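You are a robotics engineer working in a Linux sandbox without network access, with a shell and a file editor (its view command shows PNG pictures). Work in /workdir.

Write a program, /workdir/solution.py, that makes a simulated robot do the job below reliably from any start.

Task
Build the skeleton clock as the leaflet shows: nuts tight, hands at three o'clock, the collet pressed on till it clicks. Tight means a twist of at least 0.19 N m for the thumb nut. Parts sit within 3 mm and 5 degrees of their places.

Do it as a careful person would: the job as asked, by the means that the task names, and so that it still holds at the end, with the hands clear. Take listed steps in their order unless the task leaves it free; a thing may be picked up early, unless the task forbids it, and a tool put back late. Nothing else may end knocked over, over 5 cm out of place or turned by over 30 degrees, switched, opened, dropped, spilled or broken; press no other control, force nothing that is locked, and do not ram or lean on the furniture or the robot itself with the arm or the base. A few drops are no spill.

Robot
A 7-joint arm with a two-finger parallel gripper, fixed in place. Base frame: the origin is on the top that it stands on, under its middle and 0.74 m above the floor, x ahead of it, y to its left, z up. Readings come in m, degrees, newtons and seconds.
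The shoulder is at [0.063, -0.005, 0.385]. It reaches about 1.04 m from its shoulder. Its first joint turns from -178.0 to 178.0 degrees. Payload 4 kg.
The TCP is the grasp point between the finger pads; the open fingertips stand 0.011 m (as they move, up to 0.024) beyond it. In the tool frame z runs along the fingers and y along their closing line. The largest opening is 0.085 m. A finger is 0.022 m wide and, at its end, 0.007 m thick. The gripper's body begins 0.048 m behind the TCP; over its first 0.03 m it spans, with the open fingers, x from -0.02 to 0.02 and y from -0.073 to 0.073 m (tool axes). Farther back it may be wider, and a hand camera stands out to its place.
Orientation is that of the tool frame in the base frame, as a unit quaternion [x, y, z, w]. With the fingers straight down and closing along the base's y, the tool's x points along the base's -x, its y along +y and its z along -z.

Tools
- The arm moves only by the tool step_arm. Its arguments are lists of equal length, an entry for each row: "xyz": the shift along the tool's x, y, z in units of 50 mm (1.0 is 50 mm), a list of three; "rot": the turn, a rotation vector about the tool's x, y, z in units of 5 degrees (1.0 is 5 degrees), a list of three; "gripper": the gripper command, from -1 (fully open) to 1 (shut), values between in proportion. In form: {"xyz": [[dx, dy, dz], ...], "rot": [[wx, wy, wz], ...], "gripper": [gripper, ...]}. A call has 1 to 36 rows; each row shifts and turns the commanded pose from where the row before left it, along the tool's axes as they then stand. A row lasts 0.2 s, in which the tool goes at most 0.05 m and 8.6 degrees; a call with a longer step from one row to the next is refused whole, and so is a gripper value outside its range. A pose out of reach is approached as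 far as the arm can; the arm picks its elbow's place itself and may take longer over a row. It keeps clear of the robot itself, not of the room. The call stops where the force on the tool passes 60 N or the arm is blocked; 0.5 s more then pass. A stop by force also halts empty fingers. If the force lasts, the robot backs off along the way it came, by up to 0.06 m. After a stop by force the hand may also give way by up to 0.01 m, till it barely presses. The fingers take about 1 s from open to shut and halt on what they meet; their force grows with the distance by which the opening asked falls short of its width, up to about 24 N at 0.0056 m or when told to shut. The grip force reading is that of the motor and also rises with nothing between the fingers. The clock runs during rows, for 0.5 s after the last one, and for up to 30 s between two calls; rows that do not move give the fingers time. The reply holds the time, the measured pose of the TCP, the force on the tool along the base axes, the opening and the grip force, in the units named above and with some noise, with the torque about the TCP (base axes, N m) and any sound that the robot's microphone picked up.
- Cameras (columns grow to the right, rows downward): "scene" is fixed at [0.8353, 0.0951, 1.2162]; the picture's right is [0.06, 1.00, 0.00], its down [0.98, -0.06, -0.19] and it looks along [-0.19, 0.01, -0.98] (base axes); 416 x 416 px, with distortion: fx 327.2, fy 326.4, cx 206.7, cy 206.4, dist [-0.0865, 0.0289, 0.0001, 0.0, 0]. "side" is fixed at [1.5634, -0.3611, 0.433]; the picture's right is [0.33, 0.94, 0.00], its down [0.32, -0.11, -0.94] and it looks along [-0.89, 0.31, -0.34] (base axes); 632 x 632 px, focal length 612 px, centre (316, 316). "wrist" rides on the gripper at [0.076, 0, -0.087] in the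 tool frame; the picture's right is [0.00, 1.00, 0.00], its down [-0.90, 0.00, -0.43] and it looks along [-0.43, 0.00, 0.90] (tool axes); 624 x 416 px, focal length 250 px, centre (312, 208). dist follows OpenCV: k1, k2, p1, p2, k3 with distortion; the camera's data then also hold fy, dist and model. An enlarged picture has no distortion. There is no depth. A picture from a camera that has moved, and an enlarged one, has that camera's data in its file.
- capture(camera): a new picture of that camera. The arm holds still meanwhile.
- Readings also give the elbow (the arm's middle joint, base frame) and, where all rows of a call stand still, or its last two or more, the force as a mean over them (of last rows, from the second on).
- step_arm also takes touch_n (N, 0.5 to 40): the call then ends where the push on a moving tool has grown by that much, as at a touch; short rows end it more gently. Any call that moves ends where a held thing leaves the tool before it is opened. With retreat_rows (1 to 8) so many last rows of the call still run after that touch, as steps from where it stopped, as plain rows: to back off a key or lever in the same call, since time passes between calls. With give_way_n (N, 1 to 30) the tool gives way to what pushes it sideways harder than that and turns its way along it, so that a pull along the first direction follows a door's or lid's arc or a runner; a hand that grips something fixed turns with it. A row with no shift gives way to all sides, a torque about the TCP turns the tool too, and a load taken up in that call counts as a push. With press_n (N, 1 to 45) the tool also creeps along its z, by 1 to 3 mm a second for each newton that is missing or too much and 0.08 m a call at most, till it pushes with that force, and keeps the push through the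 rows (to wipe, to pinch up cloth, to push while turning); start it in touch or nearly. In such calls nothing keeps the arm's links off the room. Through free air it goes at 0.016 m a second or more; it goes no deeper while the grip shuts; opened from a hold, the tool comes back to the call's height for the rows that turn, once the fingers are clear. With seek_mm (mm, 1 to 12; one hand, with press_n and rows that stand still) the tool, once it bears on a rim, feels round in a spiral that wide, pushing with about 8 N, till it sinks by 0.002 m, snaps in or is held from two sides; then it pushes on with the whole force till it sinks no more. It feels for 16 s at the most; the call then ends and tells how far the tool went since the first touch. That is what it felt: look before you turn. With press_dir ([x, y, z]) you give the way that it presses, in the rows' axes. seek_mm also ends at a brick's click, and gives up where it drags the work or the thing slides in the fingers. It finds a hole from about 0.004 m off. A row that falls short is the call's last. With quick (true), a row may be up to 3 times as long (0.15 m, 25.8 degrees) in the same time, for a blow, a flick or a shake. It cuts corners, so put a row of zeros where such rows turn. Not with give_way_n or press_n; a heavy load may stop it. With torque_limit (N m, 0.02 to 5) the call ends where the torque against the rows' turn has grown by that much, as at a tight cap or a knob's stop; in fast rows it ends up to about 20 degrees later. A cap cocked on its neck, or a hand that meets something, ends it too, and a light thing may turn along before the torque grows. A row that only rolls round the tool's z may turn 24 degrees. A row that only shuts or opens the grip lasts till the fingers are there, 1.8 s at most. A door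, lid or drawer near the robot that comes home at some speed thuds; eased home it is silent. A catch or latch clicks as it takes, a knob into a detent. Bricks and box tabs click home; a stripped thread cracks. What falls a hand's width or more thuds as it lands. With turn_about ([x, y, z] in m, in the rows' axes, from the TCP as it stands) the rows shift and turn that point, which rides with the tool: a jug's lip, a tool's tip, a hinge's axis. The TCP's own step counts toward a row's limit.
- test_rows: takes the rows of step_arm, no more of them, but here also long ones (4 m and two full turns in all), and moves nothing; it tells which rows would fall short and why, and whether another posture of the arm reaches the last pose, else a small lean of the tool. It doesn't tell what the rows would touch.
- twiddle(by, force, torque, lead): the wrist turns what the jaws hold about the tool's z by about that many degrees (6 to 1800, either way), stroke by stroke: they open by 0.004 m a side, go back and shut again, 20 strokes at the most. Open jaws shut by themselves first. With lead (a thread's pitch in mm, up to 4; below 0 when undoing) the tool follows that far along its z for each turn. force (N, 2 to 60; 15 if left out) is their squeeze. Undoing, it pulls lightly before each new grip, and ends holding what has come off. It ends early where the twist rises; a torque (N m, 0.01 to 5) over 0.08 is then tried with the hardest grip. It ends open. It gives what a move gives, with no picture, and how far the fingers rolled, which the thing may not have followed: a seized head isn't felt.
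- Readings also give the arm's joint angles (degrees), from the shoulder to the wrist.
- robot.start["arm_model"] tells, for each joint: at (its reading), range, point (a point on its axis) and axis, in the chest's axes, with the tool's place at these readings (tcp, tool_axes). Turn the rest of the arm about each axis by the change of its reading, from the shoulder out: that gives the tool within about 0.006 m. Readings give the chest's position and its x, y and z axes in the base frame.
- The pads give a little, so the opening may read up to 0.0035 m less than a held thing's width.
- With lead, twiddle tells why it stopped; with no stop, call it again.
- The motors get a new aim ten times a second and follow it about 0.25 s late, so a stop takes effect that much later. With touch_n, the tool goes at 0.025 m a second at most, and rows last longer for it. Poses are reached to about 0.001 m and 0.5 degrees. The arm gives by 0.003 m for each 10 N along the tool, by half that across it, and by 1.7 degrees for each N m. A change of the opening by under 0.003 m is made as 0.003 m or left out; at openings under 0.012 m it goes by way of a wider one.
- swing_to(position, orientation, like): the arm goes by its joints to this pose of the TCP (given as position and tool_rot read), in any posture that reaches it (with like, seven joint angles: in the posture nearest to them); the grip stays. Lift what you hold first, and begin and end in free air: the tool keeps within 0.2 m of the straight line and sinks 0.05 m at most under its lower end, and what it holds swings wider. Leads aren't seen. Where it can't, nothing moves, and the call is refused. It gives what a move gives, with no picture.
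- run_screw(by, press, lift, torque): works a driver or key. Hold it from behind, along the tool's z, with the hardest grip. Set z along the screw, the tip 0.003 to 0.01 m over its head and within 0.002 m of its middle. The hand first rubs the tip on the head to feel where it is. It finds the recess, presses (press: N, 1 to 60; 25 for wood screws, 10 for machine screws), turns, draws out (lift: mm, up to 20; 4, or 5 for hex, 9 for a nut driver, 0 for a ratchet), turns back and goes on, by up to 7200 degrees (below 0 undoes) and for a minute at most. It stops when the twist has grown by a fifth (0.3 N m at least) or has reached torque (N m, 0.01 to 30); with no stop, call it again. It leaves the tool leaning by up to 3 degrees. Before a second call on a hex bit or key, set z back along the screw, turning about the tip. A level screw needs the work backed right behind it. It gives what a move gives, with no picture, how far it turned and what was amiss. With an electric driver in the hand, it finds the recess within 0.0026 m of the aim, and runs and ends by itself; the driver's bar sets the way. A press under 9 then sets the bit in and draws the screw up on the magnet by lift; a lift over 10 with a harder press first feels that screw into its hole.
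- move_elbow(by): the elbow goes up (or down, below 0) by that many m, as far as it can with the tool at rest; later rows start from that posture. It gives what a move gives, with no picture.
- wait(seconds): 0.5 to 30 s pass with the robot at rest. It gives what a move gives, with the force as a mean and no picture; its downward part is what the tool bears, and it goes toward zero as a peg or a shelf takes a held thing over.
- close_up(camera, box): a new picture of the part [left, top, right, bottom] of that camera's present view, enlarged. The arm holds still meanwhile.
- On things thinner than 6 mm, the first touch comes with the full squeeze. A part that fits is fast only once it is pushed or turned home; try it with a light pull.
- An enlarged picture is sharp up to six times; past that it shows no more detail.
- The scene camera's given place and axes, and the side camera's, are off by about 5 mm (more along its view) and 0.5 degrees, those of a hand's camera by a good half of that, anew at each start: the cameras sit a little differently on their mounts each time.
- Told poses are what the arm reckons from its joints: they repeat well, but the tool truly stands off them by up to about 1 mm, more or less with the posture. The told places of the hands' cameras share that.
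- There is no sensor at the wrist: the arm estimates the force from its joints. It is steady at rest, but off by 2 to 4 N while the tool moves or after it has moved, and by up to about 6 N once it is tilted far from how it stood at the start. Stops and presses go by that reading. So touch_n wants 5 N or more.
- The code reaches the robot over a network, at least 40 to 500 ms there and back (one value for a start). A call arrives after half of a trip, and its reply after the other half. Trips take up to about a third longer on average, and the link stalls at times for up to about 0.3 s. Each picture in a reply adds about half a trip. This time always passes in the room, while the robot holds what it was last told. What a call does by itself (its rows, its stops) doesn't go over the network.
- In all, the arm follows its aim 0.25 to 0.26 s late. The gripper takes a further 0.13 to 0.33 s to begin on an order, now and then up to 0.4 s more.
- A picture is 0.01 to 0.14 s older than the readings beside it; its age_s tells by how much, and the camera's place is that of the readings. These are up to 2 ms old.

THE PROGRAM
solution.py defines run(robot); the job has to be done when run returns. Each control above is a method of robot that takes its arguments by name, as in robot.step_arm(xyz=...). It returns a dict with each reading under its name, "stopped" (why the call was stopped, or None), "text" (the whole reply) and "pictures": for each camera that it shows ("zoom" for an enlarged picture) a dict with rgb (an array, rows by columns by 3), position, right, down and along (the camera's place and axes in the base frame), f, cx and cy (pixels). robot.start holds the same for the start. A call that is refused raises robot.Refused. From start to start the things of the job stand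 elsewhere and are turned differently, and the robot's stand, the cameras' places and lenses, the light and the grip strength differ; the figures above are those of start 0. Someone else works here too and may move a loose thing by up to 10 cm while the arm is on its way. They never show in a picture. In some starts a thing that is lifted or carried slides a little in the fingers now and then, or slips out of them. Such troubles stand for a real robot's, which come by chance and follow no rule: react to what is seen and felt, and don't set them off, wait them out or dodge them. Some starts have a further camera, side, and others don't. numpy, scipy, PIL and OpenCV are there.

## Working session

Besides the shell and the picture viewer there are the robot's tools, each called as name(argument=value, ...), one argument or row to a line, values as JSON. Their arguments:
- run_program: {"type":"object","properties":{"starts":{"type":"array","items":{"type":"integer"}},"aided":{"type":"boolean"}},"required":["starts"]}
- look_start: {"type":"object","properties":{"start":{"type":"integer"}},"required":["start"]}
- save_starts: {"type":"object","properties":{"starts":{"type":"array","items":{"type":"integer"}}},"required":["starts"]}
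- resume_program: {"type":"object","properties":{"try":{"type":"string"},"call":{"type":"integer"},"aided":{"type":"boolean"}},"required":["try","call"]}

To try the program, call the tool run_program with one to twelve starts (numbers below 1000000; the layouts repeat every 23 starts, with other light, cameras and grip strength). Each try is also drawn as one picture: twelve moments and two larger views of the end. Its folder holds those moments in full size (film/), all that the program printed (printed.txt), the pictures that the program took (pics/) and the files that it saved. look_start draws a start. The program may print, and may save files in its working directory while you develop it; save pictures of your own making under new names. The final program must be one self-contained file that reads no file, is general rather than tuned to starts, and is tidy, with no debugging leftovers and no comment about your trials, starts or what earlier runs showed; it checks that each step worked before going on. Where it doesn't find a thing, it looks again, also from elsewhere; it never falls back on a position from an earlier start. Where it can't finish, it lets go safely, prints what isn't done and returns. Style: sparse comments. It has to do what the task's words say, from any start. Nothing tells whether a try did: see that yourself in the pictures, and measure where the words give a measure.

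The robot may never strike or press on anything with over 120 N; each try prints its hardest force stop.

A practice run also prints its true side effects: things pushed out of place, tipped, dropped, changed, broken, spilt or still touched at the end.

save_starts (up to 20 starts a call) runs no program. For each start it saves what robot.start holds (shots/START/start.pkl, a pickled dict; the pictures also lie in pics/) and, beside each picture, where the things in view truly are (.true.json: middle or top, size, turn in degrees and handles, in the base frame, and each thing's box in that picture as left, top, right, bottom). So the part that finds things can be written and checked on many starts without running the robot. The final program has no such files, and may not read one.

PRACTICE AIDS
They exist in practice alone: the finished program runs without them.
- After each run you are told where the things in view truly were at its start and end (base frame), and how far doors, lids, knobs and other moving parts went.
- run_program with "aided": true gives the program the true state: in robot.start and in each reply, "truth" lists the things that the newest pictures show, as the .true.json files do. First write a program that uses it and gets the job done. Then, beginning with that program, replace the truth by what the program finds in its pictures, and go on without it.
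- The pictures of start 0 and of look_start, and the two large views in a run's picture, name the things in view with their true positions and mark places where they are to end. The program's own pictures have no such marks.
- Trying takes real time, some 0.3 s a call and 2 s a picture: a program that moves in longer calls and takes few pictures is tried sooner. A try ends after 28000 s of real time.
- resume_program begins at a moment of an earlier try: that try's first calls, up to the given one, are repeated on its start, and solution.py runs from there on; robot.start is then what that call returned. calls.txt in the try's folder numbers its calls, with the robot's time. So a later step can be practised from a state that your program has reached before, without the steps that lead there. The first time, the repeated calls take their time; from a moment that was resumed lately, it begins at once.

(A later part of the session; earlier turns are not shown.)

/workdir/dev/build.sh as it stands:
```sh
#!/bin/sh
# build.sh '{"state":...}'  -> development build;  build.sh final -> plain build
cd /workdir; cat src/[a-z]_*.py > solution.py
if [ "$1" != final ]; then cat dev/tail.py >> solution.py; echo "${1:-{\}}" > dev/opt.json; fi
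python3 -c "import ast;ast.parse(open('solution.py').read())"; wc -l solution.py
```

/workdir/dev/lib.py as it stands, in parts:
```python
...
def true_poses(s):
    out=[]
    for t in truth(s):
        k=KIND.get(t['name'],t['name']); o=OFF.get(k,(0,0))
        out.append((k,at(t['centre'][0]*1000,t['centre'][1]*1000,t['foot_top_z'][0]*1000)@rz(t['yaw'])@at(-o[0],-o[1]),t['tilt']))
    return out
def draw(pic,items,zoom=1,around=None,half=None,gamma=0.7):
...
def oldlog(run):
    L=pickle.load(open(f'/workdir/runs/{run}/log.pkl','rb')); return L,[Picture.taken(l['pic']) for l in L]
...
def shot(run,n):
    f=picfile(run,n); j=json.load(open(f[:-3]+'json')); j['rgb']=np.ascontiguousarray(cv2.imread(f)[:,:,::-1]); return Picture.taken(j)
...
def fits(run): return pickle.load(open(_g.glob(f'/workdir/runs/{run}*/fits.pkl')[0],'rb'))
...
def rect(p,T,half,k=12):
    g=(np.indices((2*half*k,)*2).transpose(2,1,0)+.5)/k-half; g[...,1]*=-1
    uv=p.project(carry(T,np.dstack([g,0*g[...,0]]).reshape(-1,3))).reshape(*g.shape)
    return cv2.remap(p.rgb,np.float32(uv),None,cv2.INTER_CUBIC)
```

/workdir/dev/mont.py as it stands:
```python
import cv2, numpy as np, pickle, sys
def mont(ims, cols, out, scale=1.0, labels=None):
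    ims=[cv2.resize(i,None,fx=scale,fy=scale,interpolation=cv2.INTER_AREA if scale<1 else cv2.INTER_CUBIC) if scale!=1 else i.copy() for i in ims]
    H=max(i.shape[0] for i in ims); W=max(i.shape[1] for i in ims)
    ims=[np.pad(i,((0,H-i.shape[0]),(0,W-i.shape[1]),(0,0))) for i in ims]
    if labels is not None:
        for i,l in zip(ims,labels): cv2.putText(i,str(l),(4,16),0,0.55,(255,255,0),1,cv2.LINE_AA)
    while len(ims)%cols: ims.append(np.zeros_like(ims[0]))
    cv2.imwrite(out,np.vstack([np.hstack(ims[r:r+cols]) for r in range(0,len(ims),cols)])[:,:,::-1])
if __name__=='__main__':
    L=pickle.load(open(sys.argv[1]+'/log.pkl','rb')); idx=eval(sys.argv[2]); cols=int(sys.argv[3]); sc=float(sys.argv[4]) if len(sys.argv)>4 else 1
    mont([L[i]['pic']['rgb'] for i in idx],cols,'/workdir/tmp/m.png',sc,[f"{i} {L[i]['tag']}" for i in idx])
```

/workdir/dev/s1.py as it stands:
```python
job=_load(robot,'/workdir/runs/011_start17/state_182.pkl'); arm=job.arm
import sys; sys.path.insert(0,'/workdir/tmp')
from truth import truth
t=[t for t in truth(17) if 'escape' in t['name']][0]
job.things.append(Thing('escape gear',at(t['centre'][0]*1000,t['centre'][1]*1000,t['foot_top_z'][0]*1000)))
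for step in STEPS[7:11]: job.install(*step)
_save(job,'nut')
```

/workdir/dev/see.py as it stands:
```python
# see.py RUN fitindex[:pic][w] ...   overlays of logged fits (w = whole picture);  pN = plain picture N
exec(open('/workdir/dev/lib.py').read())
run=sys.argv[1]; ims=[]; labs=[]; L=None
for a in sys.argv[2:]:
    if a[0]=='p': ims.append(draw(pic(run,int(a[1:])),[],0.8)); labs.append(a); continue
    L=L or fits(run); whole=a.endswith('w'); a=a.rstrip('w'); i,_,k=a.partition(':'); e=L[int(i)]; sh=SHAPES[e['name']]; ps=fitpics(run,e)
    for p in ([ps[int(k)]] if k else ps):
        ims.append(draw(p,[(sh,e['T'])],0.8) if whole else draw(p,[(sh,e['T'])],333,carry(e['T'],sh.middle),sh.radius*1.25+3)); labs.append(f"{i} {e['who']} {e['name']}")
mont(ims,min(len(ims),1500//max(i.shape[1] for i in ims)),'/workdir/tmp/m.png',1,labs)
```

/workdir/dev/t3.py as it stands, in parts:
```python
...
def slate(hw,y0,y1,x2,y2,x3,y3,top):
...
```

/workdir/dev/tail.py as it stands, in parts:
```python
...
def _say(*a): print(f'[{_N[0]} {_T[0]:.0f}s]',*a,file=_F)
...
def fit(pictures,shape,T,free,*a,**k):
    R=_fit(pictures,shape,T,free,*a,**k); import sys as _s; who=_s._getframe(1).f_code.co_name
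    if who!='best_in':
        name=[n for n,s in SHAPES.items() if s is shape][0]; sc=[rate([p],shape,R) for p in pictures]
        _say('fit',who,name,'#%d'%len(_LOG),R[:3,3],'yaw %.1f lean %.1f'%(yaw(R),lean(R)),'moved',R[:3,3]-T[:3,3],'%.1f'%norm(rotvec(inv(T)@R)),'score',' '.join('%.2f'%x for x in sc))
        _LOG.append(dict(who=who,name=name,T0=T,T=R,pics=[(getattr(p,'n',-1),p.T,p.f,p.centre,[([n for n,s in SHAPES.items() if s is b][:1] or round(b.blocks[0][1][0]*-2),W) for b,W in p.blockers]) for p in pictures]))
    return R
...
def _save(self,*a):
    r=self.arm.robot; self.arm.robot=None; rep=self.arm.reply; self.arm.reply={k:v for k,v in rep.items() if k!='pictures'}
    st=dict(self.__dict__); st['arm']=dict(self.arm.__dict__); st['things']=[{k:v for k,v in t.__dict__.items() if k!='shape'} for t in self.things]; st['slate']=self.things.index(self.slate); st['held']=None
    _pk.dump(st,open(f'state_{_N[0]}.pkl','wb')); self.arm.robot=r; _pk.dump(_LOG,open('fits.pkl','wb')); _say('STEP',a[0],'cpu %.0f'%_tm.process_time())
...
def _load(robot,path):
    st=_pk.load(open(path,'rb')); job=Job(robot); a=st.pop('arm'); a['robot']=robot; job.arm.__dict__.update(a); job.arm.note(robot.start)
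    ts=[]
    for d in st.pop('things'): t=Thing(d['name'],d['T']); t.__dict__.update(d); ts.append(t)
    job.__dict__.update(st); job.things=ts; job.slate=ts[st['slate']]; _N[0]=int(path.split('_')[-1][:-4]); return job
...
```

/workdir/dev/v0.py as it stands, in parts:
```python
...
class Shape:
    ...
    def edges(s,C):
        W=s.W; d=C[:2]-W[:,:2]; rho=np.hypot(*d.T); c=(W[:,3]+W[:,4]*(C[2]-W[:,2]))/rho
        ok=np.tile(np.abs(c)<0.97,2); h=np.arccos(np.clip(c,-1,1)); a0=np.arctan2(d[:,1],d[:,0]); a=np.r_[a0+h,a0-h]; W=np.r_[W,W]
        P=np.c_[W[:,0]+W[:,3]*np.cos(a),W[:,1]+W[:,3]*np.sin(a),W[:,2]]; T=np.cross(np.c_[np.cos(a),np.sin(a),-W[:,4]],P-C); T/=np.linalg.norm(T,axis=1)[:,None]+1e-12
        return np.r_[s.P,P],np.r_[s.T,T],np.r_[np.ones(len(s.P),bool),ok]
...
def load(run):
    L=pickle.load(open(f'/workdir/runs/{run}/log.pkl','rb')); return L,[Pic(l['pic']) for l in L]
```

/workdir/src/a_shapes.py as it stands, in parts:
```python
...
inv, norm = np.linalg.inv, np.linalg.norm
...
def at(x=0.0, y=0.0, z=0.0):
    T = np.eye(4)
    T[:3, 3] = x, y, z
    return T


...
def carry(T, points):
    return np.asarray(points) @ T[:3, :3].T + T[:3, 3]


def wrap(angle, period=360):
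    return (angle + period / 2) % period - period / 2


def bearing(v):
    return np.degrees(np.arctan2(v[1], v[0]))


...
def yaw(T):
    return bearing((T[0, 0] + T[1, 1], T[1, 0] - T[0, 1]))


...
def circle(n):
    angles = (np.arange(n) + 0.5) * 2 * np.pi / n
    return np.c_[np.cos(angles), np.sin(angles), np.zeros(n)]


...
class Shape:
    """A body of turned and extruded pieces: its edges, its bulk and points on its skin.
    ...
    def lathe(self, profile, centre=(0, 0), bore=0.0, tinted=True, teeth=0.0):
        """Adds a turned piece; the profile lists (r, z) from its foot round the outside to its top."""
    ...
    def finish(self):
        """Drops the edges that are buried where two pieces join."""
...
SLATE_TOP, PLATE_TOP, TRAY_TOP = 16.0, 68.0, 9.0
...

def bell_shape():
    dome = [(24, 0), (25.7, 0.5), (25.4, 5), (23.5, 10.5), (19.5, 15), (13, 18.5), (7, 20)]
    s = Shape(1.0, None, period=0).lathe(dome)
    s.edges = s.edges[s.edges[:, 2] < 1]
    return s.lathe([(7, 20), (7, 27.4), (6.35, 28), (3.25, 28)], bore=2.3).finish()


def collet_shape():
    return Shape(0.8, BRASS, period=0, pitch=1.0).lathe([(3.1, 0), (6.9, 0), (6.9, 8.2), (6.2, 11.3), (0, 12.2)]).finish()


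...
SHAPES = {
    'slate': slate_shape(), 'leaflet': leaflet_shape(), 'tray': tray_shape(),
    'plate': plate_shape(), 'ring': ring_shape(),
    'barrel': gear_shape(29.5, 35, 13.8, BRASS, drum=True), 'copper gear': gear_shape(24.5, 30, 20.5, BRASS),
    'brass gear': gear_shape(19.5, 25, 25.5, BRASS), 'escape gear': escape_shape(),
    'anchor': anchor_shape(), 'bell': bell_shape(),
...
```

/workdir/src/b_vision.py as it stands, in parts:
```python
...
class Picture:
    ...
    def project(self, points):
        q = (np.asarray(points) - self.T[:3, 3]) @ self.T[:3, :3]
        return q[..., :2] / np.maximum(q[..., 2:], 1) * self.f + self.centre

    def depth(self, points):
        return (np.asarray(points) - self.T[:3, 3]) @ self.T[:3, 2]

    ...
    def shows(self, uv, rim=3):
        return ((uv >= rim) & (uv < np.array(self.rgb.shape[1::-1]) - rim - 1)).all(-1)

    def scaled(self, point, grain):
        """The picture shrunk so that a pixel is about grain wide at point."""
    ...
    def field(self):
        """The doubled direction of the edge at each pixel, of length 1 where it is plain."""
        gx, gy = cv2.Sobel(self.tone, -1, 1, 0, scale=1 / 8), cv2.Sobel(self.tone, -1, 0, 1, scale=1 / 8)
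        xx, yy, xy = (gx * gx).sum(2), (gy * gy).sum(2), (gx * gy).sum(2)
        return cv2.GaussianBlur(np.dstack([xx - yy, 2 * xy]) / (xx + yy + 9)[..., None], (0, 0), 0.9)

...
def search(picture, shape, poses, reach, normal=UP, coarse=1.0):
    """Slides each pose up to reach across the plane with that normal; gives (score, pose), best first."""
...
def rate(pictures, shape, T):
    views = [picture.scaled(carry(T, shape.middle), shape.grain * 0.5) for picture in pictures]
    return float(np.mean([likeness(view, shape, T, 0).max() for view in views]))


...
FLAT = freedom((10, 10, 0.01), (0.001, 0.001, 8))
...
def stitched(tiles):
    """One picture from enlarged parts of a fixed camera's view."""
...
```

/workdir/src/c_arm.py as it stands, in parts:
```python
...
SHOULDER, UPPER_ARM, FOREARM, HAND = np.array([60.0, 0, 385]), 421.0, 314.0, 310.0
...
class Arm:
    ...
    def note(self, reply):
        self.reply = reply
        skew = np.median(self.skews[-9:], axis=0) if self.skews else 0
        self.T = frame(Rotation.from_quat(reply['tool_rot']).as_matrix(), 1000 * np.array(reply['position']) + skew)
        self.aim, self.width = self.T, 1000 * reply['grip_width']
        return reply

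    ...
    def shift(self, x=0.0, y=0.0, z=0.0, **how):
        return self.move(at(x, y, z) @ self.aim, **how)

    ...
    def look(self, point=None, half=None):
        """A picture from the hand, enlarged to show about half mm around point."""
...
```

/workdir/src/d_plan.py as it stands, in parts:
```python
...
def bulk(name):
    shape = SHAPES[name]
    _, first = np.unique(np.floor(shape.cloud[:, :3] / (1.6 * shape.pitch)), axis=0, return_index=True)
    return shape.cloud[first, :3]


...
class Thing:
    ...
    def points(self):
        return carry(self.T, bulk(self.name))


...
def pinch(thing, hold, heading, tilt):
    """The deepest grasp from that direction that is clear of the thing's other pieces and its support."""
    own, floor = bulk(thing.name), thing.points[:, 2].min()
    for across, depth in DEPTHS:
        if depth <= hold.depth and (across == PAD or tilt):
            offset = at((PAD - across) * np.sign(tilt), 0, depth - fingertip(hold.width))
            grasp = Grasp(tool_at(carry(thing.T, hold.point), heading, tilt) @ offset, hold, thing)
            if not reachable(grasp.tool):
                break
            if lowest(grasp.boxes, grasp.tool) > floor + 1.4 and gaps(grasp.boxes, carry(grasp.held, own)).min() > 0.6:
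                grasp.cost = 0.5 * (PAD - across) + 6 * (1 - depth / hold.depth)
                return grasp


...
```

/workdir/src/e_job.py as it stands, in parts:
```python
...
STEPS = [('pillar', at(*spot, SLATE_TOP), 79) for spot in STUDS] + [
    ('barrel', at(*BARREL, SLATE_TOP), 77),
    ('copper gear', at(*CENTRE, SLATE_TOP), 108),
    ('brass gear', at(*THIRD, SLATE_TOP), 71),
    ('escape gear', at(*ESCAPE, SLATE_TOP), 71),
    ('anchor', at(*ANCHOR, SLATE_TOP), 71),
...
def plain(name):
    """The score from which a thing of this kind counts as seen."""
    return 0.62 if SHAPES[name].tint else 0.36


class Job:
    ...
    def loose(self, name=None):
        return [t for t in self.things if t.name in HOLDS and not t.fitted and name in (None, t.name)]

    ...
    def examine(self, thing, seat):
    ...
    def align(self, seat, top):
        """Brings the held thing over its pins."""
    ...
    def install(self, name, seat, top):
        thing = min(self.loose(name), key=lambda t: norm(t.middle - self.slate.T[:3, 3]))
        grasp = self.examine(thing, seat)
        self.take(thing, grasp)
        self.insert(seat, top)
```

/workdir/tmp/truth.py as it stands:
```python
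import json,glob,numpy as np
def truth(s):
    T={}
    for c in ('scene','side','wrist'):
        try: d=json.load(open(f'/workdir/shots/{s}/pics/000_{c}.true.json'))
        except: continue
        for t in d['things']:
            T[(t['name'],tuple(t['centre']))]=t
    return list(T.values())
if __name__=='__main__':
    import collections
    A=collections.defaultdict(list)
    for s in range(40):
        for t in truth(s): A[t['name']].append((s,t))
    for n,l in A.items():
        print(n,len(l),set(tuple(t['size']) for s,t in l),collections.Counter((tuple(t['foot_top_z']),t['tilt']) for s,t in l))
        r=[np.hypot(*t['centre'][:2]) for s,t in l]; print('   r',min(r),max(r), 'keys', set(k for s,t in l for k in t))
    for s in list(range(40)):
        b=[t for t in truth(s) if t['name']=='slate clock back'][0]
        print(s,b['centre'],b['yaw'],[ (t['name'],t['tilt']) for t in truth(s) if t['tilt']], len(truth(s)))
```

View /workdir/tmp/m.png

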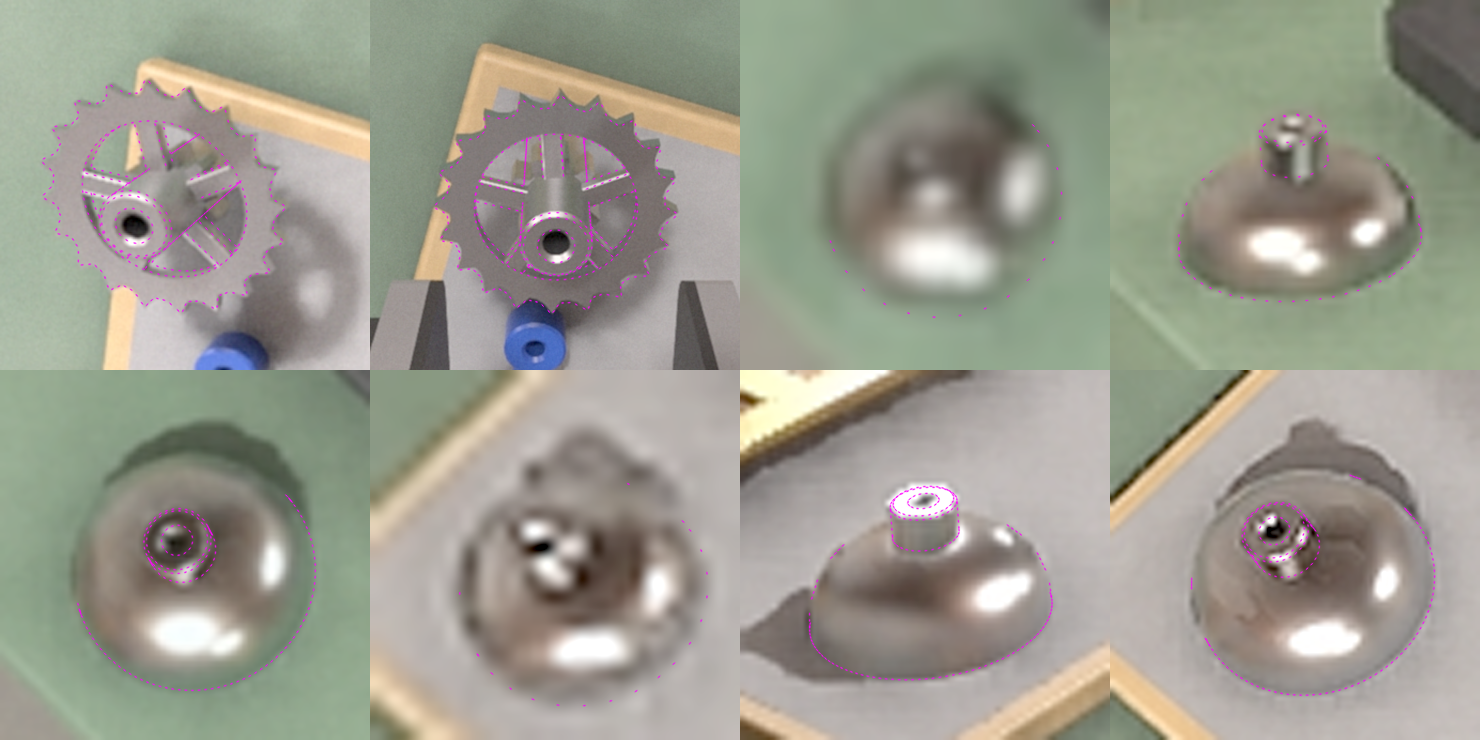

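```bash
cd /workdir; python3 - <<'E'
p='src/a_shapes.py'; s=open(p).read()
old=s[s.index("def bell_shape"):s.index("def collet_shape")]
new='''def bell_shape():
    s = Shape(1.0, None, period=0).lathe([(24, 0), (25.7, 0.5), (25.2, 5), (23, 10.5), (19, 15), (12.5, 18.5), (7, 20)])
    angles = np.radians(np.linspace(2, 74, 44))
    r, z = 25.7 * np.cos(angles) ** 0.87, 20.5 * np.sin(angles) ** 0.87
    s.edges, s.walls = s.edges[s.edges[:, 2] < 1], np.c_[0 * r, 0 * r, z, r, np.gradient(r, z)]
    return s.lathe([(7, 20), (7, 27.4), (6.35, 28), (3.25, 28)], bore=2.3).finish()


'''
s=s.replace(old,new)
open(p,'w').write(s)
E
cat > tmp/x.py <<'E'
exec(open('/workdir/dev/lib.py').read())
def en(p):
    gx, gy = cv2.Sobel(p.tone, -1, 1, 0, scale=1 / 8), cv2.Sobel(p.tone, -1, 0, 1, scale=1 / 8); e=(gx*gx+gy*gy).sum(2); return np.percentile(e,[10,25,50])
L=fits('012'); ims=[]
for n in (215,217):
    p=shot('012',n); print([ (g,en(p.scaled(L[3]['T'][:3,3],g))) for g in (0.1,0.6,1.2)])
sh=SHAPES['bell']
for st in (1,13,14):
    L,P=oldlog(f'009_start{st}'); Tb=[T for k,T,_ in true_poses(st) if k=='bell'][0]
    W=stitched(P[1:10]); print([ (g,en(W.scaled(Tb[:3,3],g))) for g in (0.5,1.2,3)])
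    c=[(p.f/p.depth(Tb[:3,3]),i) for i,p in enumerate(P) if p.depth(Tb[:3,3])>30 and p.shows(p.project(Tb[:3,3]),40)]
    for _,i in sorted(c)[-2:]:
        p=P[i]; T=fit([p],sh,search(p,sh,[Tb],12)[0][1],FLAT); print(rate([p],sh,T)); ims.append(draw(p,[(sh,T)],240,carry(T,sh.middle),36))
mont(ims,6,'tmp/m.png')
E
python3 tmp/x.py
```

```text
[(0.1, array([0.17, 0.29, 0.51])), (0.6, array([0.1 , 0.18, 0.35])), (1.2, array([0.08, 0.15, 0.4 ]))]
[(0.1, array([0.21, 0.36, 0.66])), (0.6, array([0.09, 0.17, 0.44])), (1.2, array([0.09, 0.21, 1.66]))]
[(0.5, array([0.09, 0.16, 0.32])), (1.2, array([0.08, 0.14, 0.29])), (3, array([0.07, 0.16, 0.46]))]
0.6072893142700195
0.6456129550933838
[(0.5, array([0.06, 0.11, 0.24])), (1.2, array([0.06, 0.11, 0.24])), (3, array([0.06, 0.15, 0.43]))]
0.6244367361068726
0.6486667394638062
[(0.5, array([0.06, 0.12, 0.26])), (1.2, array([0.06, 0.12, 0.26])), (3, array([0.07, 0.16, 0.47]))]
0.6092517971992493
0.611440122127533
```

View /workdir/tmp/m.png

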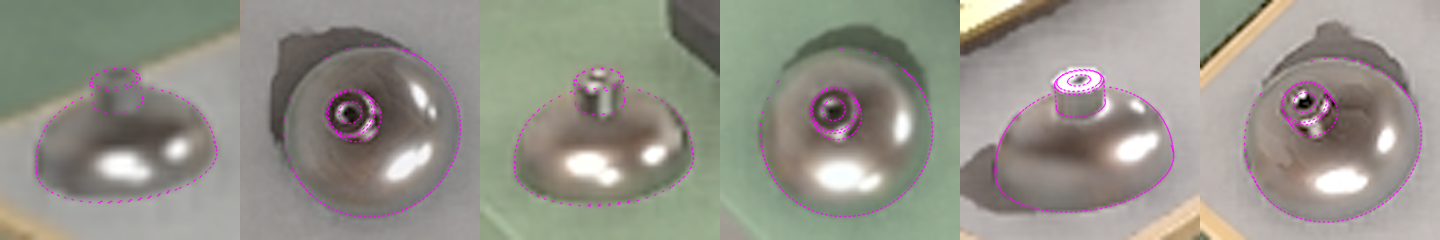

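```bash
cd /workdir; sed -i 's|(xx + yy + 9)|(xx + yy + 4)|' src/b_vision.py; sed -i 's/return 0.62 if SHAPES\[name\].tint else 0.36/return 0.62 if SHAPES[name].tint else 0.33/' src/e_job.py; dev/build.sh '{"script":"/workdir/dev/s1.py"}'; cat > dev/tr.sh <<'E'
#!/bin/sh
# tr.sh RUN [pattern]  condensed trace
cat /workdir/runs/$1*/trace.txt | sed -e 's/the force on the tool changed by as much as was asked.*/TOUCH/' -e 's/np.float64//g; s/array//g; s/  */ /g' | grep -E "${2:-.}" | cut -c1-${3:-190}
E
chmod +x dev/tr.sh
```

```text
1315 solution.py
```

resume_program(
  try="011_start17",
  call=182,
)

```text
start 17: the program ran to its end; ended at 380 s after 43 calls; force stops 0; side effects: none; picture: runs/013_start17/film.png
truly, at the start (base frame, m): slate clock back middle [0.494, 0.042, 0.054], turned 136.0 degrees; clock pillar middle [0.489, -0.203, 0.033], turned -171.0 degrees; clock pillar middle [0.705, -0.097, 0.033], turned -138.0 degrees; clock pillar middle [0.537, -0.187, 0.033], turned -175.0 degrees; clock pillar middle [0.667, -0.088, 0.033], turned 142.0 degrees; spring barrel middle [0.265, 0.101, 0.033], turned 131.0 degrees; large copper gear middle [0.337, 0.164, 0.033], turned 131.0 degrees; small brass gear middle [0.411, 0.215, 0.033], turned 131.0 degrees; steel escape gear middle [0.32, 0.421, 0.033], turned -11.0 degrees; pallet anchor middle [0.307, 0.31, 0.033], turned 117.0 degrees; pierced clock plate middle [0.68, -0.237, 0.023], turned 135.0 degrees; clock bell middle [0.815, -0.146, 0.023], turned 135.0 degrees; chapter ring middle [0.172, 0.246, 0.015], turned -8.0 degrees; hour hand middle [0.372, 0.334, 0.014], turned 132.0 degrees; minute hand middle [0.271, 0.365, 0.014], turned 131.0 degrees; thumb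 nut middle [0.621, -0.117, 0.015], turned 121.0 degrees
truly, at the end (base frame, m): slate clock back middle [0.494, 0.042, 0.054], turned 136.0 degrees; clock pillar middle [0.534, 0.166, 0.04], turned -110.0 degrees; clock pillar middle [0.415, 0.044, 0.04], turned -122.0 degrees; clock pillar middle [0.617, 0.085, 0.04], turned -159.0 degrees; clock pillar middle [0.498, -0.038, 0.04], turned 143.0 degrees; spring barrel middle [0.55, 0.1, 0.04], turned 135.0 degrees; large copper gear middle [0.519, 0.068, 0.04], turned 64.0 degrees; small brass gear middle [0.48, 0.063, 0.04], turned 135.0 degrees; steel escape gear middle [0.481, 0.028, 0.04], turned -9.0 degrees; pallet anchor middle [0.462, 0.009, 0.04], turned 135.0 degrees; pierced clock plate middle [0.68, -0.237, 0.023], turned 135.0 degrees; clock bell middle [0.815, -0.146, 0.023], turned 135.0 degrees; chapter ring middle [0.172, 0.246, 0.015], turned -8.0 degrees; hour hand middle [0.372, 0.334, 0.014], turned 132.0 degrees; minute hand middle [0.271, 0.365, 0.014], turned 131.0 degrees; thumb nut middle [0.621, -0.117, 0.015], turned 121.0 degrees
choose_grasp(thing, seat)
  File "solution.py", line 1274, in g
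    t0=_tm.process_time(); r=f(self,*a,**k)
                             ~^^^^^^^^^^^^^
  File "solution.py", line 1130, in choose_grasp
    raise Setback(f'no way to take the {thing.name}')
<run_path>.Setback: no way to take the plate
```

```bash
cd /workdir; dev/tr.sh 013 | sed -n '8,60p' | grep -v look | cut -c1-170; cat > tmp/x.py <<'E'
exec(open('/workdir/dev/lib.py').read())
ims=[]
for st in (1,13,14):
    L,P=oldlog(f'009_start{st}'); Tb=[T for k,T,_ in true_poses(st) if k=='plate'][0]
    c=[(p.f/p.depth(Tb[:3,3]),i) for i,p in enumerate(P) if p.depth(Tb[:3,3])>30 and p.shows(p.project(Tb[:3,3]),60)]
    ims.append(rect(P[max(c)[1]],Tb@at(z=2),125,2))
mont(ims,3,'tmp/m.png')
for s in range(23):
    d={k:T for k,T,_ in true_poses(s)}; o=''
    for k in ('plate','slate','ring'):
        if k in d: v=carry(d[k],(0,-22,0))[:2]-SHOULDER[:2]; o+=f'{k} r{norm(v):.0f} h{wrap(yaw(d[k])+90-bearing(v)):.0f} z{d[k][2,3]:.0f} '
    print(s,o)
E
python3 tmp/x.py
```

```text
[184 312s] grasp 0.7s cost 6.0 [ 58.1 495.1 69.2 -0. 0. ] -> [ 3.8 424.5 76. 55. 0.1] hold at [ 0. 0. -4.5] 
[185 315s] step_arm 8 [320.8 420.3 105.1] F [-0.3 0.6 0. ] w 31.5 [52 48 -9 97 11 36 -9] 
[186 315s] fit triangulate escape gear #3 [321.9 420.4 8.7] yaw 62.3 lean 0.7 moved [ 1. -0. 1.9] 1.2 score 0.51 0.38
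[186 315s] fit triangulate escape gear #4 [322.2 420.6 8.8] yaw 62.4 lean 0.0 moved [0.4 0.2 0. ] 0.2 score 0.51 0.38
[186 315s] grasp 0.8s cost 5.8 [ 58.1 495.7 69. -0. 0. ] -> [ 3.8 424.5 76. 55.8 0.1] hold at [-0. -0. -4.5] 
[187 318s] step_arm 3 [321.6 420.6 86.1] F [ 0.9 -0.2 -0.2] w 18.6 [53 50 -8 96 11 34 -9] 
[188 319s] step_arm 5 {'touch_n': 9} [321.3 420.7 68.8] F [ 0.4 -1.8 -0.2] w 18.6 [ 53 52 -8 96 12 32 -10] 
[189 321s] step_arm 1 [321.4 420.8 69. ] F [ 0.4 -1.7 0. ] w 12.2 [ 53 52 -8 96 12 32 -10] 
[190 322s] step_arm 3 [321.6 420.8 91. ] F [-0.1 -1.7 -1.4] w 12.2 [53 50 -9 96 11 35 -9] 
[191 327s] step_arm 20 [481.5 28.2 188.6] F [ 1.2 0.3 -1. ] w 12.2 [ -6 33 -14 109 12 40 45] 
[192 327s] fit gauge escape gear #5 [483. 28.3 127.7] yaw 63.6 lean 1.2 moved [ 0. 0.4 -0.6] 1.1 score 0.30
[192 327s] fit track_slate slate #6 [521.2 67.8 -0.5] yaw 136.2 lean 0.1 moved [-0.6 0.2 -0.4] 0.2 score 1.02
[193 329s] step_arm 7 [482.8 29.1 136.2] F [-1.2 0.1 -0.5] w 12.2 [ -4 39 -12 110 15 33 43] 
[195 329s] fit gauge escape gear #7 [483.5 28.5 75.5] yaw 64.7 lean 0.3 moved [ 0.4 -0.3 -0.1] 0.7 score 0.31
[195 329s] fit track_slate slate #8 [521.2 67.8 -0.5] yaw 136.2 lean 0.1 moved [-0. -0. -0.] 0.0 score 1.02 0.99 0.43
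[196 331s] step_arm 3 [481.6 29.5 134.3] F [-0.4 0.3 -0.6] w 12.2 [ -3 39 -11 110 15 32 41] 
[197 333s] step_arm 3 [481.6 29.5 134.3] F [-0.2 0.3 -0.7] w 12.2 [ -3 39 -11 110 15 32 41] 
[198 334s] step_arm 3 [481.8 28.4 134.2] F [-0.8 0.2 -1.3] w 12.2 [ -4 39 -11 110 15 32 42] 
[199 335s] step_arm 3 [481.9 28.5 134.2] F [-0.8 0.1 -1.3] w 12.2 [ -4 39 -11 110 15 32 42] 
[200 339s] step_arm 16 {'touch_n': 8} [481.7 28.8 76. ] F [-0.3 0.3 4.8] w 12.2 [ -1 47 -8 111 17 24 40] 
[200 339s] release at [-0. 55.4 15.8]
[201 341s] step_arm 1 [481.7 28.9 76. ] F [ 0.7 -0.4 0.4] w 18.6 [ -1 47 -8 111 17 24 40] 
[202 343s] step_arm 6 [482.7 27.7 110.2] F [ 0.6 -0.6 -0.2] w 18.6 [ -2 42 -10 111 16 28 41] 
[203 343s] fit insert escape gear #9 [483. 27.4 14.9] yaw 64.9 lean 0.3 moved [ 0.2 -0.4 -0.2] 0.6 score 0.42
[203 343s] seated ('escape gear', ([-0.4, 55.6, 15.6]), (-71.2))
[203 343s] STEP anchor cpu 4
[203 343s] grasp 0.6s cost 8.7 [ 53.3 387.3 69.2 -30. 0. ] -> [ 0.4 398.7 75.5 40.9 0.1] hold at [ 0. 0. -4.5] 
[204 348s] step_arm 15 [311.4 226.7 140.5] F [ 0.4 -0.9 0.4] w 59.7 [ 43 32 1 126 -2 22 -16] 
[205 348s] fit refresh tray #10 [291.9 237.6 -0. ] yaw 131.7 lean 0.0 moved [-1.3 1.4 0. ] 0.0 score 0.91
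[205 348s] fit refresh minute hand #11 [291.9 382.1 9. ] yaw 131.8 lean 0.0 moved [-0.5 0.3 -0. ] 0.1 score 1.23
[205 348s] fit refresh anchor #12 [301. 305.9 9. ] yaw 118.0 lean 0.0 moved [-0.1 0.2 0. ] 2.2 score 1.11
[205 348s] grasp 0.7s cost 7.6 [ 51.8 389.5 69.2 -30. 0. ] -> [ 0.4 398.7 75.5 39.5 0.1] hold at [ 0. -0. -4.5] 
[206 351s] step_arm 8 [300.7 306.9 106.2] F [-0.1 -1. 0. ] w 31.5 [ 53 40 2 118 -4 22 -26] 
[207 351s] fit triangulate anchor #13 [301.1 305.6 8.2] yaw 118.1 lean 0.6 moved [-0. -0.6 0.1] 0.6 score 0.99 1.01
[207 351s] fit triangulate anchor #14 [301.4 305.8 7.9] yaw 118.0 lean 0.0 moved [ 0.3 0.2 -0.3] 0.0 score 0.99 1.01
[207 351s] grasp 1.0s cost 7.4 [ 51.7 389.6 68.2 -30. 0. ] -> [ 0.4 398.7 75.5 39.4 0.1] hold at [ 0. -0. -4.5] 
[208 354s] step_arm 4 [301.3 306. 85.8] F [ 0.7 -0.1 -0.8] w 18.6 [ 53 43 2 118 -5 19 -26] 
[209 355s] step_arm 3 [300.1 306.2 85.9] F [ 0.6 -0.3 -0.5] w 18.6 [ 54 43 2 118 -5 19 -26] 
[210 357s] step_arm 5 {'touch_n': 9} [300.5 306.1 68. ] F [-0.2 -0.6 0.3] w 18.6 [ 53 46 2 118 -5 16 -25] 
[211 358s] step_arm 1 [300.5 306.1 68. ] F [-0.4 -0.3 0.4] w 12.2 [ 53 46 2 118 -5 16 -25] 
[212 360s] step_arm 3 [300.2 306. 90.2] F [ 0.8 -0.5 -0.8] w 12.2 [ 54 42 2 118 -4 20 -26] 
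[213 364s] step_arm 17 [457.9 2.2 185.9] F [ 0.8 -1. -0.2] w 12.2 [ -2 30 -4 114 3 36 37] 
[214 364s] fit gauge anchor #15 [459. 1.8 125.9] yaw 135.9 lean 1.1 moved [ 0.1 -0.2 0.6] 1.3 score 0.93
[214 364s] fit track_slate slate #16 [520.9 67.9 -0.8] yaw 136.1 lean 0.1 moved [-0.2 0.2 -0.2] 0.0 score 0.99
[215 366s] step_arm 7 [455.8 1.9 134.2] F [ 0.5 -0.3 -0.4] w 12.2 [ -4 36 -4 117 3 26 38] 
0 plate r765 h-113 z21 slate r452 h48 z0 ring r261 h-174 z9 
1 plate r350 h-173 z21 slate r421 h-31 z0 ring r710 h117 z9 
2 plate r378 h-162 z21 slate r464 h152 z0 ring r692 h153 z9 
3 plate r766 h-113 z21 slate r513 h-131 z0 ring r249 h99 z9 
4 plate r308 h-170 z21 slate r418 h-49 z0 ring r702 h115 z9 
5 plate r350 h-173 z21 slate r420 h-56 z0 ring r754 h-137 z9 
6 plate r301 h-172 z21 slate r440 h143 z0 ring r700 h-149 z9 
7 plate r408 h-167 z21 slate r556 h155 z0 ring r689 h121 z9 
8 plate r350 h-173 z21 slate r533 h146 z0 ring r709 h116 z9 
9 plate r408 h-167 z21 slate r529 h152 z0 ring r706 h123 z9 
10 plate r363 h-163 z21 slate r544 h155 z0 ring r670 h-55 z9 
11 plate r352 h-171 z21 slate r437 h-29 z0 ring r669 h-70 z9 
12 plate r301 h-172 z21 slate r493 h159 z0 ring r689 h112 z9 
13 plate r350 h-173 z21 slate r503 h144 z0 ring r709 h116 z9 
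14 plate r353 h-173 z21 slate r496 h135 z0 ring r747 h167 z9 
15 plate r352 h170 z21 slate r568 h136 z0 ring r800 h113 z9 
16 plate r350 h-173 z21 slate r505 h146 z0 ring r735 h106 z9 
17 plate r675 h-116 z21 slate r483 h-144 z0 ring r249 h18 z9 
18 plate r400 h-174 z21 slate r513 h-54 z0 ring r732 h119 z9 
19 plate r345 h-172 z21 slate r487 h147 z0 ring r708 h116 z9 
20 plate r408 h-167 z21 slate r539 h147 z0 ring r689 h121 z9 
21 plate r405 h-167 z21 slate r558 h160 z0 ring r686 h30 z9 
22 plate r347 h178 z21 slate r519 h140 z0 ring r773 h109 z9 
```

View /workdir/tmp/m.png

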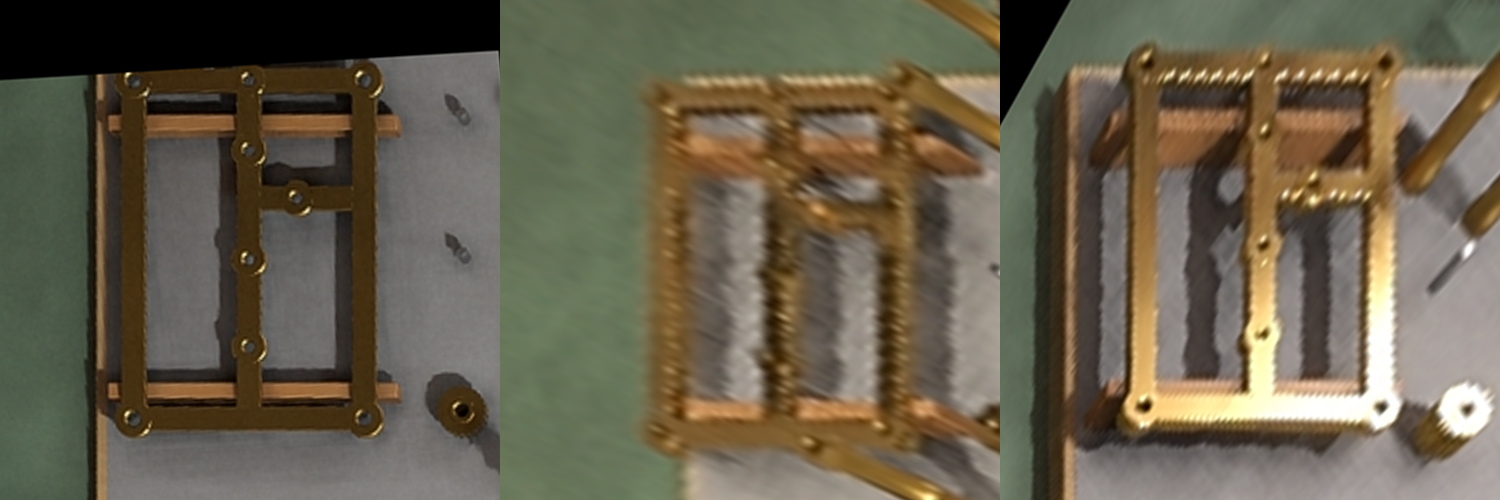

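```bash
cd /workdir; python3 - <<'E'
p='src/d_plan.py'; s=open(p).read()
s=s.replace("own, floor = bulk(thing.name), thing.points[:, 2].min()","own, floor = bulk(thing.name), min(thing.points[:, 2].min(), TRAY_TOP + 2)")
open(p,'w').write(s)
E
ls runs/013_start17 | grep state; cat > dev/s1.py <<'E'
job=_load(robot,'/workdir/runs/013_start17/state_225.pkl'); arm=job.arm
_tk2=Job.take
def take(s,*a):
    r=robot.wait(seconds=0.5); _say('before',r['ft_force'],r['moment']); _tk2(s,*a); r=robot.wait(seconds=0.5); _say('after',r['ft_force'],r['moment'])
Job.take=take
for step in STEPS[9:11]: job.install(*step)
_save(job,'nut')
name,seat,top=STEPS[11]
thing=min(job.loose(name),key=lambda t:norm(t.middle-job.slate.T[:3,3]))
grasp=job.examine(thing,seat); job.take(thing,grasp); goal=job.align(seat,top)
arm.shift(z=-14,step=2,rest=1,touch_n=6); _say('nut at',(inv(job.slate.T)@arm.T@grasp.held)[:3,3]); job.look(thing.middle,40)
for i in range(3):
    r=arm.note(robot.twiddle(by=1800,force=15,torque=0.25,lead=1.0)); _say(r['text']); _say('nut at',(inv(job.slate.T)@arm.T@grasp.held)[:3,3]); job.look(thing.middle,40)
    if r['stopped']: break
E
dev/build.sh '{"script":"/workdir/dev/s1.py"}'
```

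```text
state_182.pkl
state_203.pkl
state_225.pkl
1315 solution.py
```

resume_program(
  try="013_start17",
  call=225,
)

```text
start 17: the program ran to its end; ended at 420 s after 26 calls; force stops 0; side effects: skeleton clock leaflet is still touched; picture: runs/014_start17/film.png
truly, at the start (base frame, m): slate clock back middle [0.494, 0.042, 0.054], turned 136.0 degrees; clock pillar middle [0.489, -0.203, 0.033], turned -171.0 degrees; clock pillar middle [0.705, -0.097, 0.033], turned -138.0 degrees; clock pillar middle [0.537, -0.187, 0.033], turned -175.0 degrees; clock pillar middle [0.667, -0.088, 0.033], turned 142.0 degrees; spring barrel middle [0.265, 0.101, 0.033], turned 131.0 degrees; large copper gear middle [0.337, 0.164, 0.033], turned 131.0 degrees; small brass gear middle [0.411, 0.215, 0.033], turned 131.0 degrees; steel escape gear middle [0.32, 0.421, 0.033], turned -11.0 degrees; pallet anchor middle [0.307, 0.31, 0.033], turned 117.0 degrees; pierced clock plate middle [0.68, -0.237, 0.023], turned 135.0 degrees; clock bell middle [0.815, -0.146, 0.023], turned 135.0 degrees; chapter ring middle [0.172, 0.246, 0.015], turned -8.0 degrees; hour hand middle [0.372, 0.334, 0.014], turned 132.0 degrees; minute hand middle [0.271, 0.365, 0.014], turned 131.0 degrees; thumb nut middle [0.621, -0.117, 0.015], turned 121.0 degrees
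truly, at the end (base frame, m): slate clock back middle [0.494, 0.042, 0.054], turned 136.0 degrees; clock pillar middle [0.534, 0.166, 0.04], turned -110.0 degrees; clock pillar middle [0.415, 0.044, 0.04], turned -122.0 degrees; clock pillar middle [0.617, 0.085, 0.04], turned -159.0 degrees; clock pillar middle [0.498, -0.038, 0.04], turned 143.0 degrees; spring barrel middle [0.55, 0.1, 0.04], turned 135.0 degrees; large copper gear middle [0.519, 0.068, 0.04], turned 64.0 degrees; small brass gear middle [0.48, 0.063, 0.04], turned 135.0 degrees; steel escape gear middle [0.481, 0.028, 0.04], turned -9.0 degrees; pallet anchor middle [0.462, 0.009, 0.04], turned 135.0 degrees; pierced clock plate middle [0.516, 0.064, 0.066], turned 135.0 degrees; clock bell middle [0.815, -0.146, 0.023], turned 135.0 degrees; chapter ring middle [0.172, 0.246, 0.015], turned -8.0 degrees; hour hand middle [0.372, 0.334, 0.014], turned 132.0 degrees; minute hand middle [0.271, 0.365, 0.014], turned 131.0 degrees; thumb nut middle [0.621, -0.117, 0.015], turned 121.0 degrees
seat)
  File "solution.py", line 1152, in examine
    self.triangulate(thing, [first, second])
    ~~~~~~~~~~~~~~~~^^^^^^^^^^^^^^^^^^^^^^^^
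  File "solution.py", line 1121, in triangulate
    raise Setback(f'the views of the {thing.name} disagree')
<run_path>.Setback: the views of the bell disagree
```

```bash
cd /workdir; dev/tr.sh 014 | grep -v -E 'look|^ File|^ [a-z~]' | cut -c1-170 | head -50; python3 dev/see.py 014 $(python3 -c "
import pickle;L=pickle.load(open('runs/014_start17/fits.pkl','rb'));print(*[f'{i}' for i,e in enumerate(L) if e['who']=='gauge'],f'{len(L)-1}w')")
```

```text
[225 0s] STEP plate cpu 1
[225 0s] grasp 0.1s cost 3.6 [-18.9 667.4 43.2 64.2 0. ] -> [ 9.9 483.4 85.8 36.1 0.1] hold at [-0. -0. -4.5] 
[226 383s] step_arm 12 [ 620.4 -165.9 109.9] F [ 0.6 -1.1 0.6] w 60.0 [-20 56 -7 75 8 49 56] 
[227 383s] fit refresh tray #0 [ 675.2 -165.9 -0. ] yaw 135.5 lean 0.0 moved [ 0.2 -0.6 -0. ] 0.1 score 0.93
[227 383s] fit refresh plate #1 [ 686.1 -234. 21. ] yaw 135.7 lean 0.0 moved [-0.2 -0.4 -0. ] 0.6 score 1.05
[227 383s] grasp 0.0s cost 3.3 [-18.8 677.6 43.2 64.5 0. ] -> [ 9.9 483.4 85.8 36.1 0.1] hold at [ 0. -0. -4.5] 
[228 386s] step_arm 8 [ 700.5 -218.1 74.2] F [0.5 0.6 0. ] w 31.9 [-21 71 -7 46 7 64 61] 
[229 386s] fit triangulate plate #2 [ 685.7 -234.4 20.7] yaw 135.8 lean 0.2 moved [-0. -0.7 -2.4] 0.2 score 1.04 0.99
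[229 386s] fit triangulate plate #3 [ 685.7 -234.5 20.7] yaw 135.8 lean 0.0 moved [-0. -0. 0.] 0.0 score 1.04 0.99
[229 386s] grasp 0.0s cost 3.2 [-18.8 677.3 43. 64.6 0. ] -> [ 9.9 483.4 85.8 36.1 0.1] hold at [-0. -0. -4.5] 
[230 388s] wait 0 {'seconds': 0.5} [ 700.6 -218.1 74.3] F [0.6 0.5 0. ] w 31.9 [-21 71 -7 46 7 64 61] 
[230 388s] before [0.6, 0.5, 0.0] [0.01, 0.07, 0.11]
[231 389s] step_arm 3 [ 700.4 -217.9 55.6] F [ 0.2 -1.2 0.4] w 19.4 [-21 72 -7 46 7 62 61] 
[232 391s] step_arm 4 {'touch_n': 9} [ 699.9 -218.4 42.9] F [ 0.9 -0.7 -0.1] w 19.4 [-21 74 -7 46 7 61 62] 
[233 392s] step_arm 3 [ 699.9 -218.6 43.4] F [ 0.7 -0.8 -0.8] w 19.4 [-21 73 -7 46 8 61 62] 
[234 393s] step_arm 1 [ 699.9 -218.5 43.2] F [ 0.2 -0.8 -0.8] w 12.2 [-21 73 -7 46 8 61 62] 
[235 395s] step_arm 3 [ 700.4 -219. 64.5] F [ 0.2 -0.8 -3.1] w 12.2 [-21 72 -7 46 7 62 62] 
[236 396s] wait 0 {'seconds': 0.5} [ 700.5 -218.8 65.1] F [ 0.1 -0.7 -2.8] w 12.2 [-21 72 -7 46 7 62 62] 
[236 396s] after [0.1, -0.7, -2.8] [0.19, -0.16, 0.21]
[237 400s] step_arm 18 [534.6 83.6 149.7] F [-0.4 -0.4 -3.6] w 12.2 [ 5 42 -7 98 7 40 31] 
[238 400s] fit gauge plate #4 [521.5 67.4 127.4] yaw 136.9 lean 0.1 moved [ 1. -0.2 0. ] 0.6 score 0.94
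[238 400s] fit track_slate slate #5 [522.3 67.8 -0.7] yaw 136.0 lean 0.1 moved [ 1.2 0.3 -0.2] 0.0 score 0.82
[239 402s] step_arm 5 [534.9 83.5 135.2] F [-1. -0.6 -3.2] w 12.2 [ 6 43 -6 99 7 38 30] 
[241 402s] fit gauge plate #6 [521.8 67.6 112.8] yaw 136.0 lean 0.1 moved [ 0.1 -0.1 0.1] 0.3 score 0.94
[241 402s] fit track_slate slate #7 [522.3 67.6 -0.6] yaw 136.1 lean 0.1 moved [ 0. -0.3 0.1] 0.1 score 0.84 0.84 0.85
[242 404s] step_arm 3 [536. 83.5 133.2] F [-1.5 -1. -3.1] w 12.2 [ 6 44 -6 98 7 38 30] 
[243 405s] step_arm 3 [535.1 83.5 132.5] F [-0.7 -1.1 -2.9] w 12.2 [ 6 44 -6 99 7 38 30] 
[244 409s] step_arm 14 {'touch_n': 8} [536.2 83.6 86.2] F [ 0.5 -0.3 2.6] w 12.2 [ 7 49 -5 99 8 32 29] 
[244 409s] release at [-0.6 -0.6 64.6]
[245 410s] step_arm 1 [535.2 83.1 84.7] F [ 0.2 -0.5 0.4] w 19.8 [ 7 49 -5 99 8 32 29] 
[246 412s] step_arm 5 [535. 83.3 117.8] F [ 1.2 -0.3 0.1] w 19.8 [ 6 45 -6 99 7 36 29] 
[247 412s] fit insert plate #8 [522.4 67.3 64.2] yaw 136.0 lean 0.2 moved [-0.7 -0.2 0.2] 0.3 score 0.97
[247 412s] seated ('plate', ([-0.3, -0. , 64.8]), (-0.0))
[247 412s] STEP bell cpu 2
[247 412s] grasp 0.3s cost 6.3 [-11.3 191. 46.3 0. -15. ] -> [ -5.3 369.3 79.3 -5. -14.9] hold at [ 3. -0. -3.] 
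[248 416s] step_arm 16 [248.4 49.1 117.2] F [0.6 0. 1.2] w 60.0 [ 8 35 1 140 -16 20 -2] 
[249 416s] fit refresh tray #9 [291.1 232.3 -0. ] yaw 131.7 lean 0.0 moved [-0.4 -2.8 0. ] 0.0 score 0.93
[249 416s] fit refresh bell #10 [247.8 -51.4 -0. ] yaw 0.0 lean 0.0 moved [-0.1 0.3 -0. ] 0.0 score 0.34
[249 416s] grasp 0.2s cost 6.2 [-15.3 197.4 46.3 0. -15. ] -> [ -5.2 369.3 79.3 5.9 -14.9] hold at [ 3. -0. -3.] 
[250 420s] step_arm 9 [249.1 -52.3 79.6] F [ 0.3 -1.1 1.7] w 33.8 [-13 43 4 139 -10 13 11] 
[251 420s] fit triangulate bell #11 [232.6 -62. -14.5] yaw -0.0 lean 3.6 moved [ 0.3 -0.8 1.2] 3.6 score 0.32 -0.01
[251 420s] fit triangulate bell #12 [233.2 -61.8 -14. ] yaw -0.0 lean 0.0 moved [0.7 0.2 0.5] 0.0 score 0.29 -0.09
[251 420s] SETBACK the views of the bell disagree
[251 420s] Traceback (most recent call last):
<run_path>.Setback: the views of the bell disagree
[251 420s] END cpu 3
```

View /workdir/tmp/m.png

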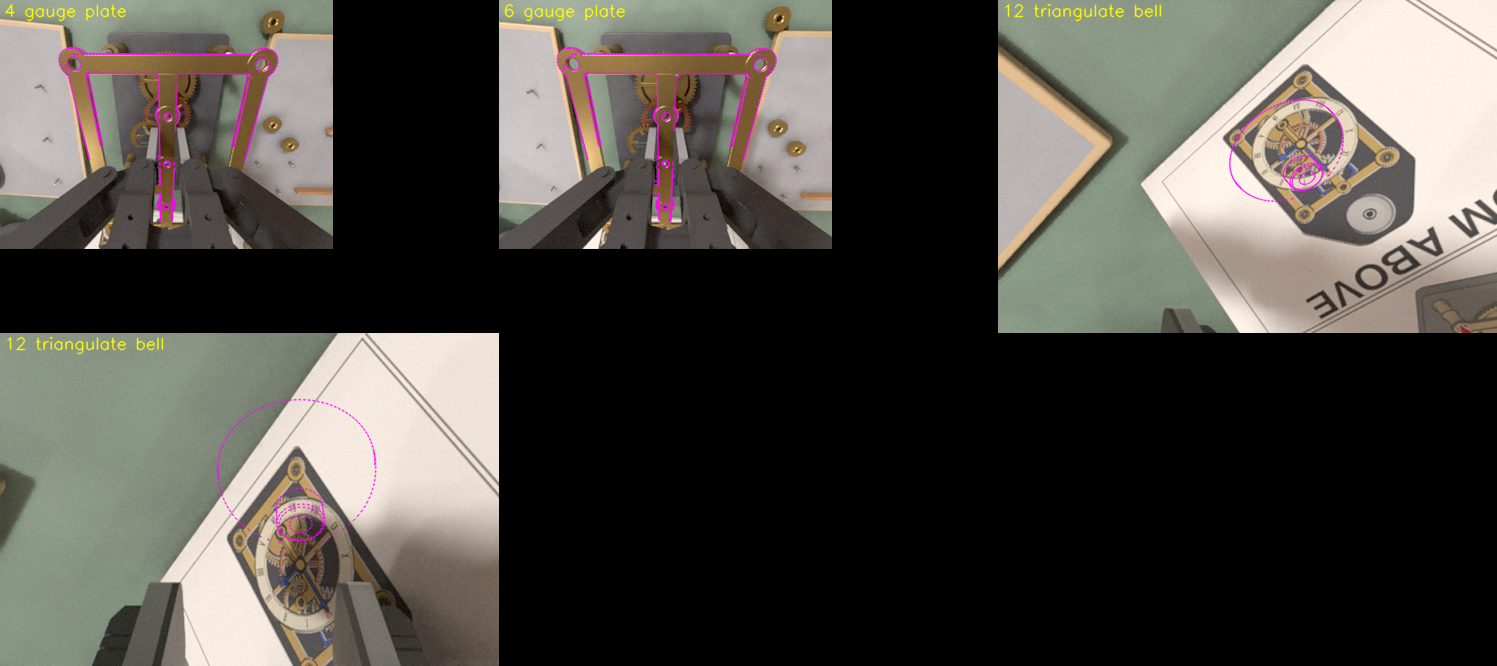

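```bash
cd /workdir; ls runs/014_start17/film; python3 -c "
import cv2;print(cv2.imread('runs/014_start17/film.png').shape)"
```

```text
00_307s.png
01_327s.png
02_327s.png
03_348s.png
04_348s.png
05_366s.png
06_366s.png
07_386s.png
08_386s.png
09_409s.png
10_409s.png
11_420s.png
(1000, 1280, 3)
```

```bash
cd /workdir; cat > tmp/x.py <<'E'
exec(open('/workdir/dev/lib.py').read())
W=stitched([shot('011',n) for n in range(5,14)])
st=pickle.load(open('runs/011_start17/state_20.pkl','rb'))
im=draw(W,[(SHAPES[t['name']],t['T']) for t in st['things']],0.75)
lf=[t for t in st['things'] if t['name']=='leaflet'][0]['T']; sl=st['things'][st['slate']]['T']; print(lf[:3,3],yaw(lf),(inv(sl)@lf)[:3,3])
for p in W.project(carry(lf,SHAPES['leaflet'].cloud[::7,:3])): cv2.circle(im,tuple((p*.75).astype(int)),1,(255,0,0))
s=cv2.imread('shots/17/pics/000_side.png')
mont([im]+([cv2.resize(s[:,:,::-1],(700,700))] if s is not None else []),2,'tmp/m.png')
E
python3 tmp/x.py
```

```text
[ 145.69 -349.57    0.  ] -49.32418560962079 [-18.81 560.89   1.09]
```

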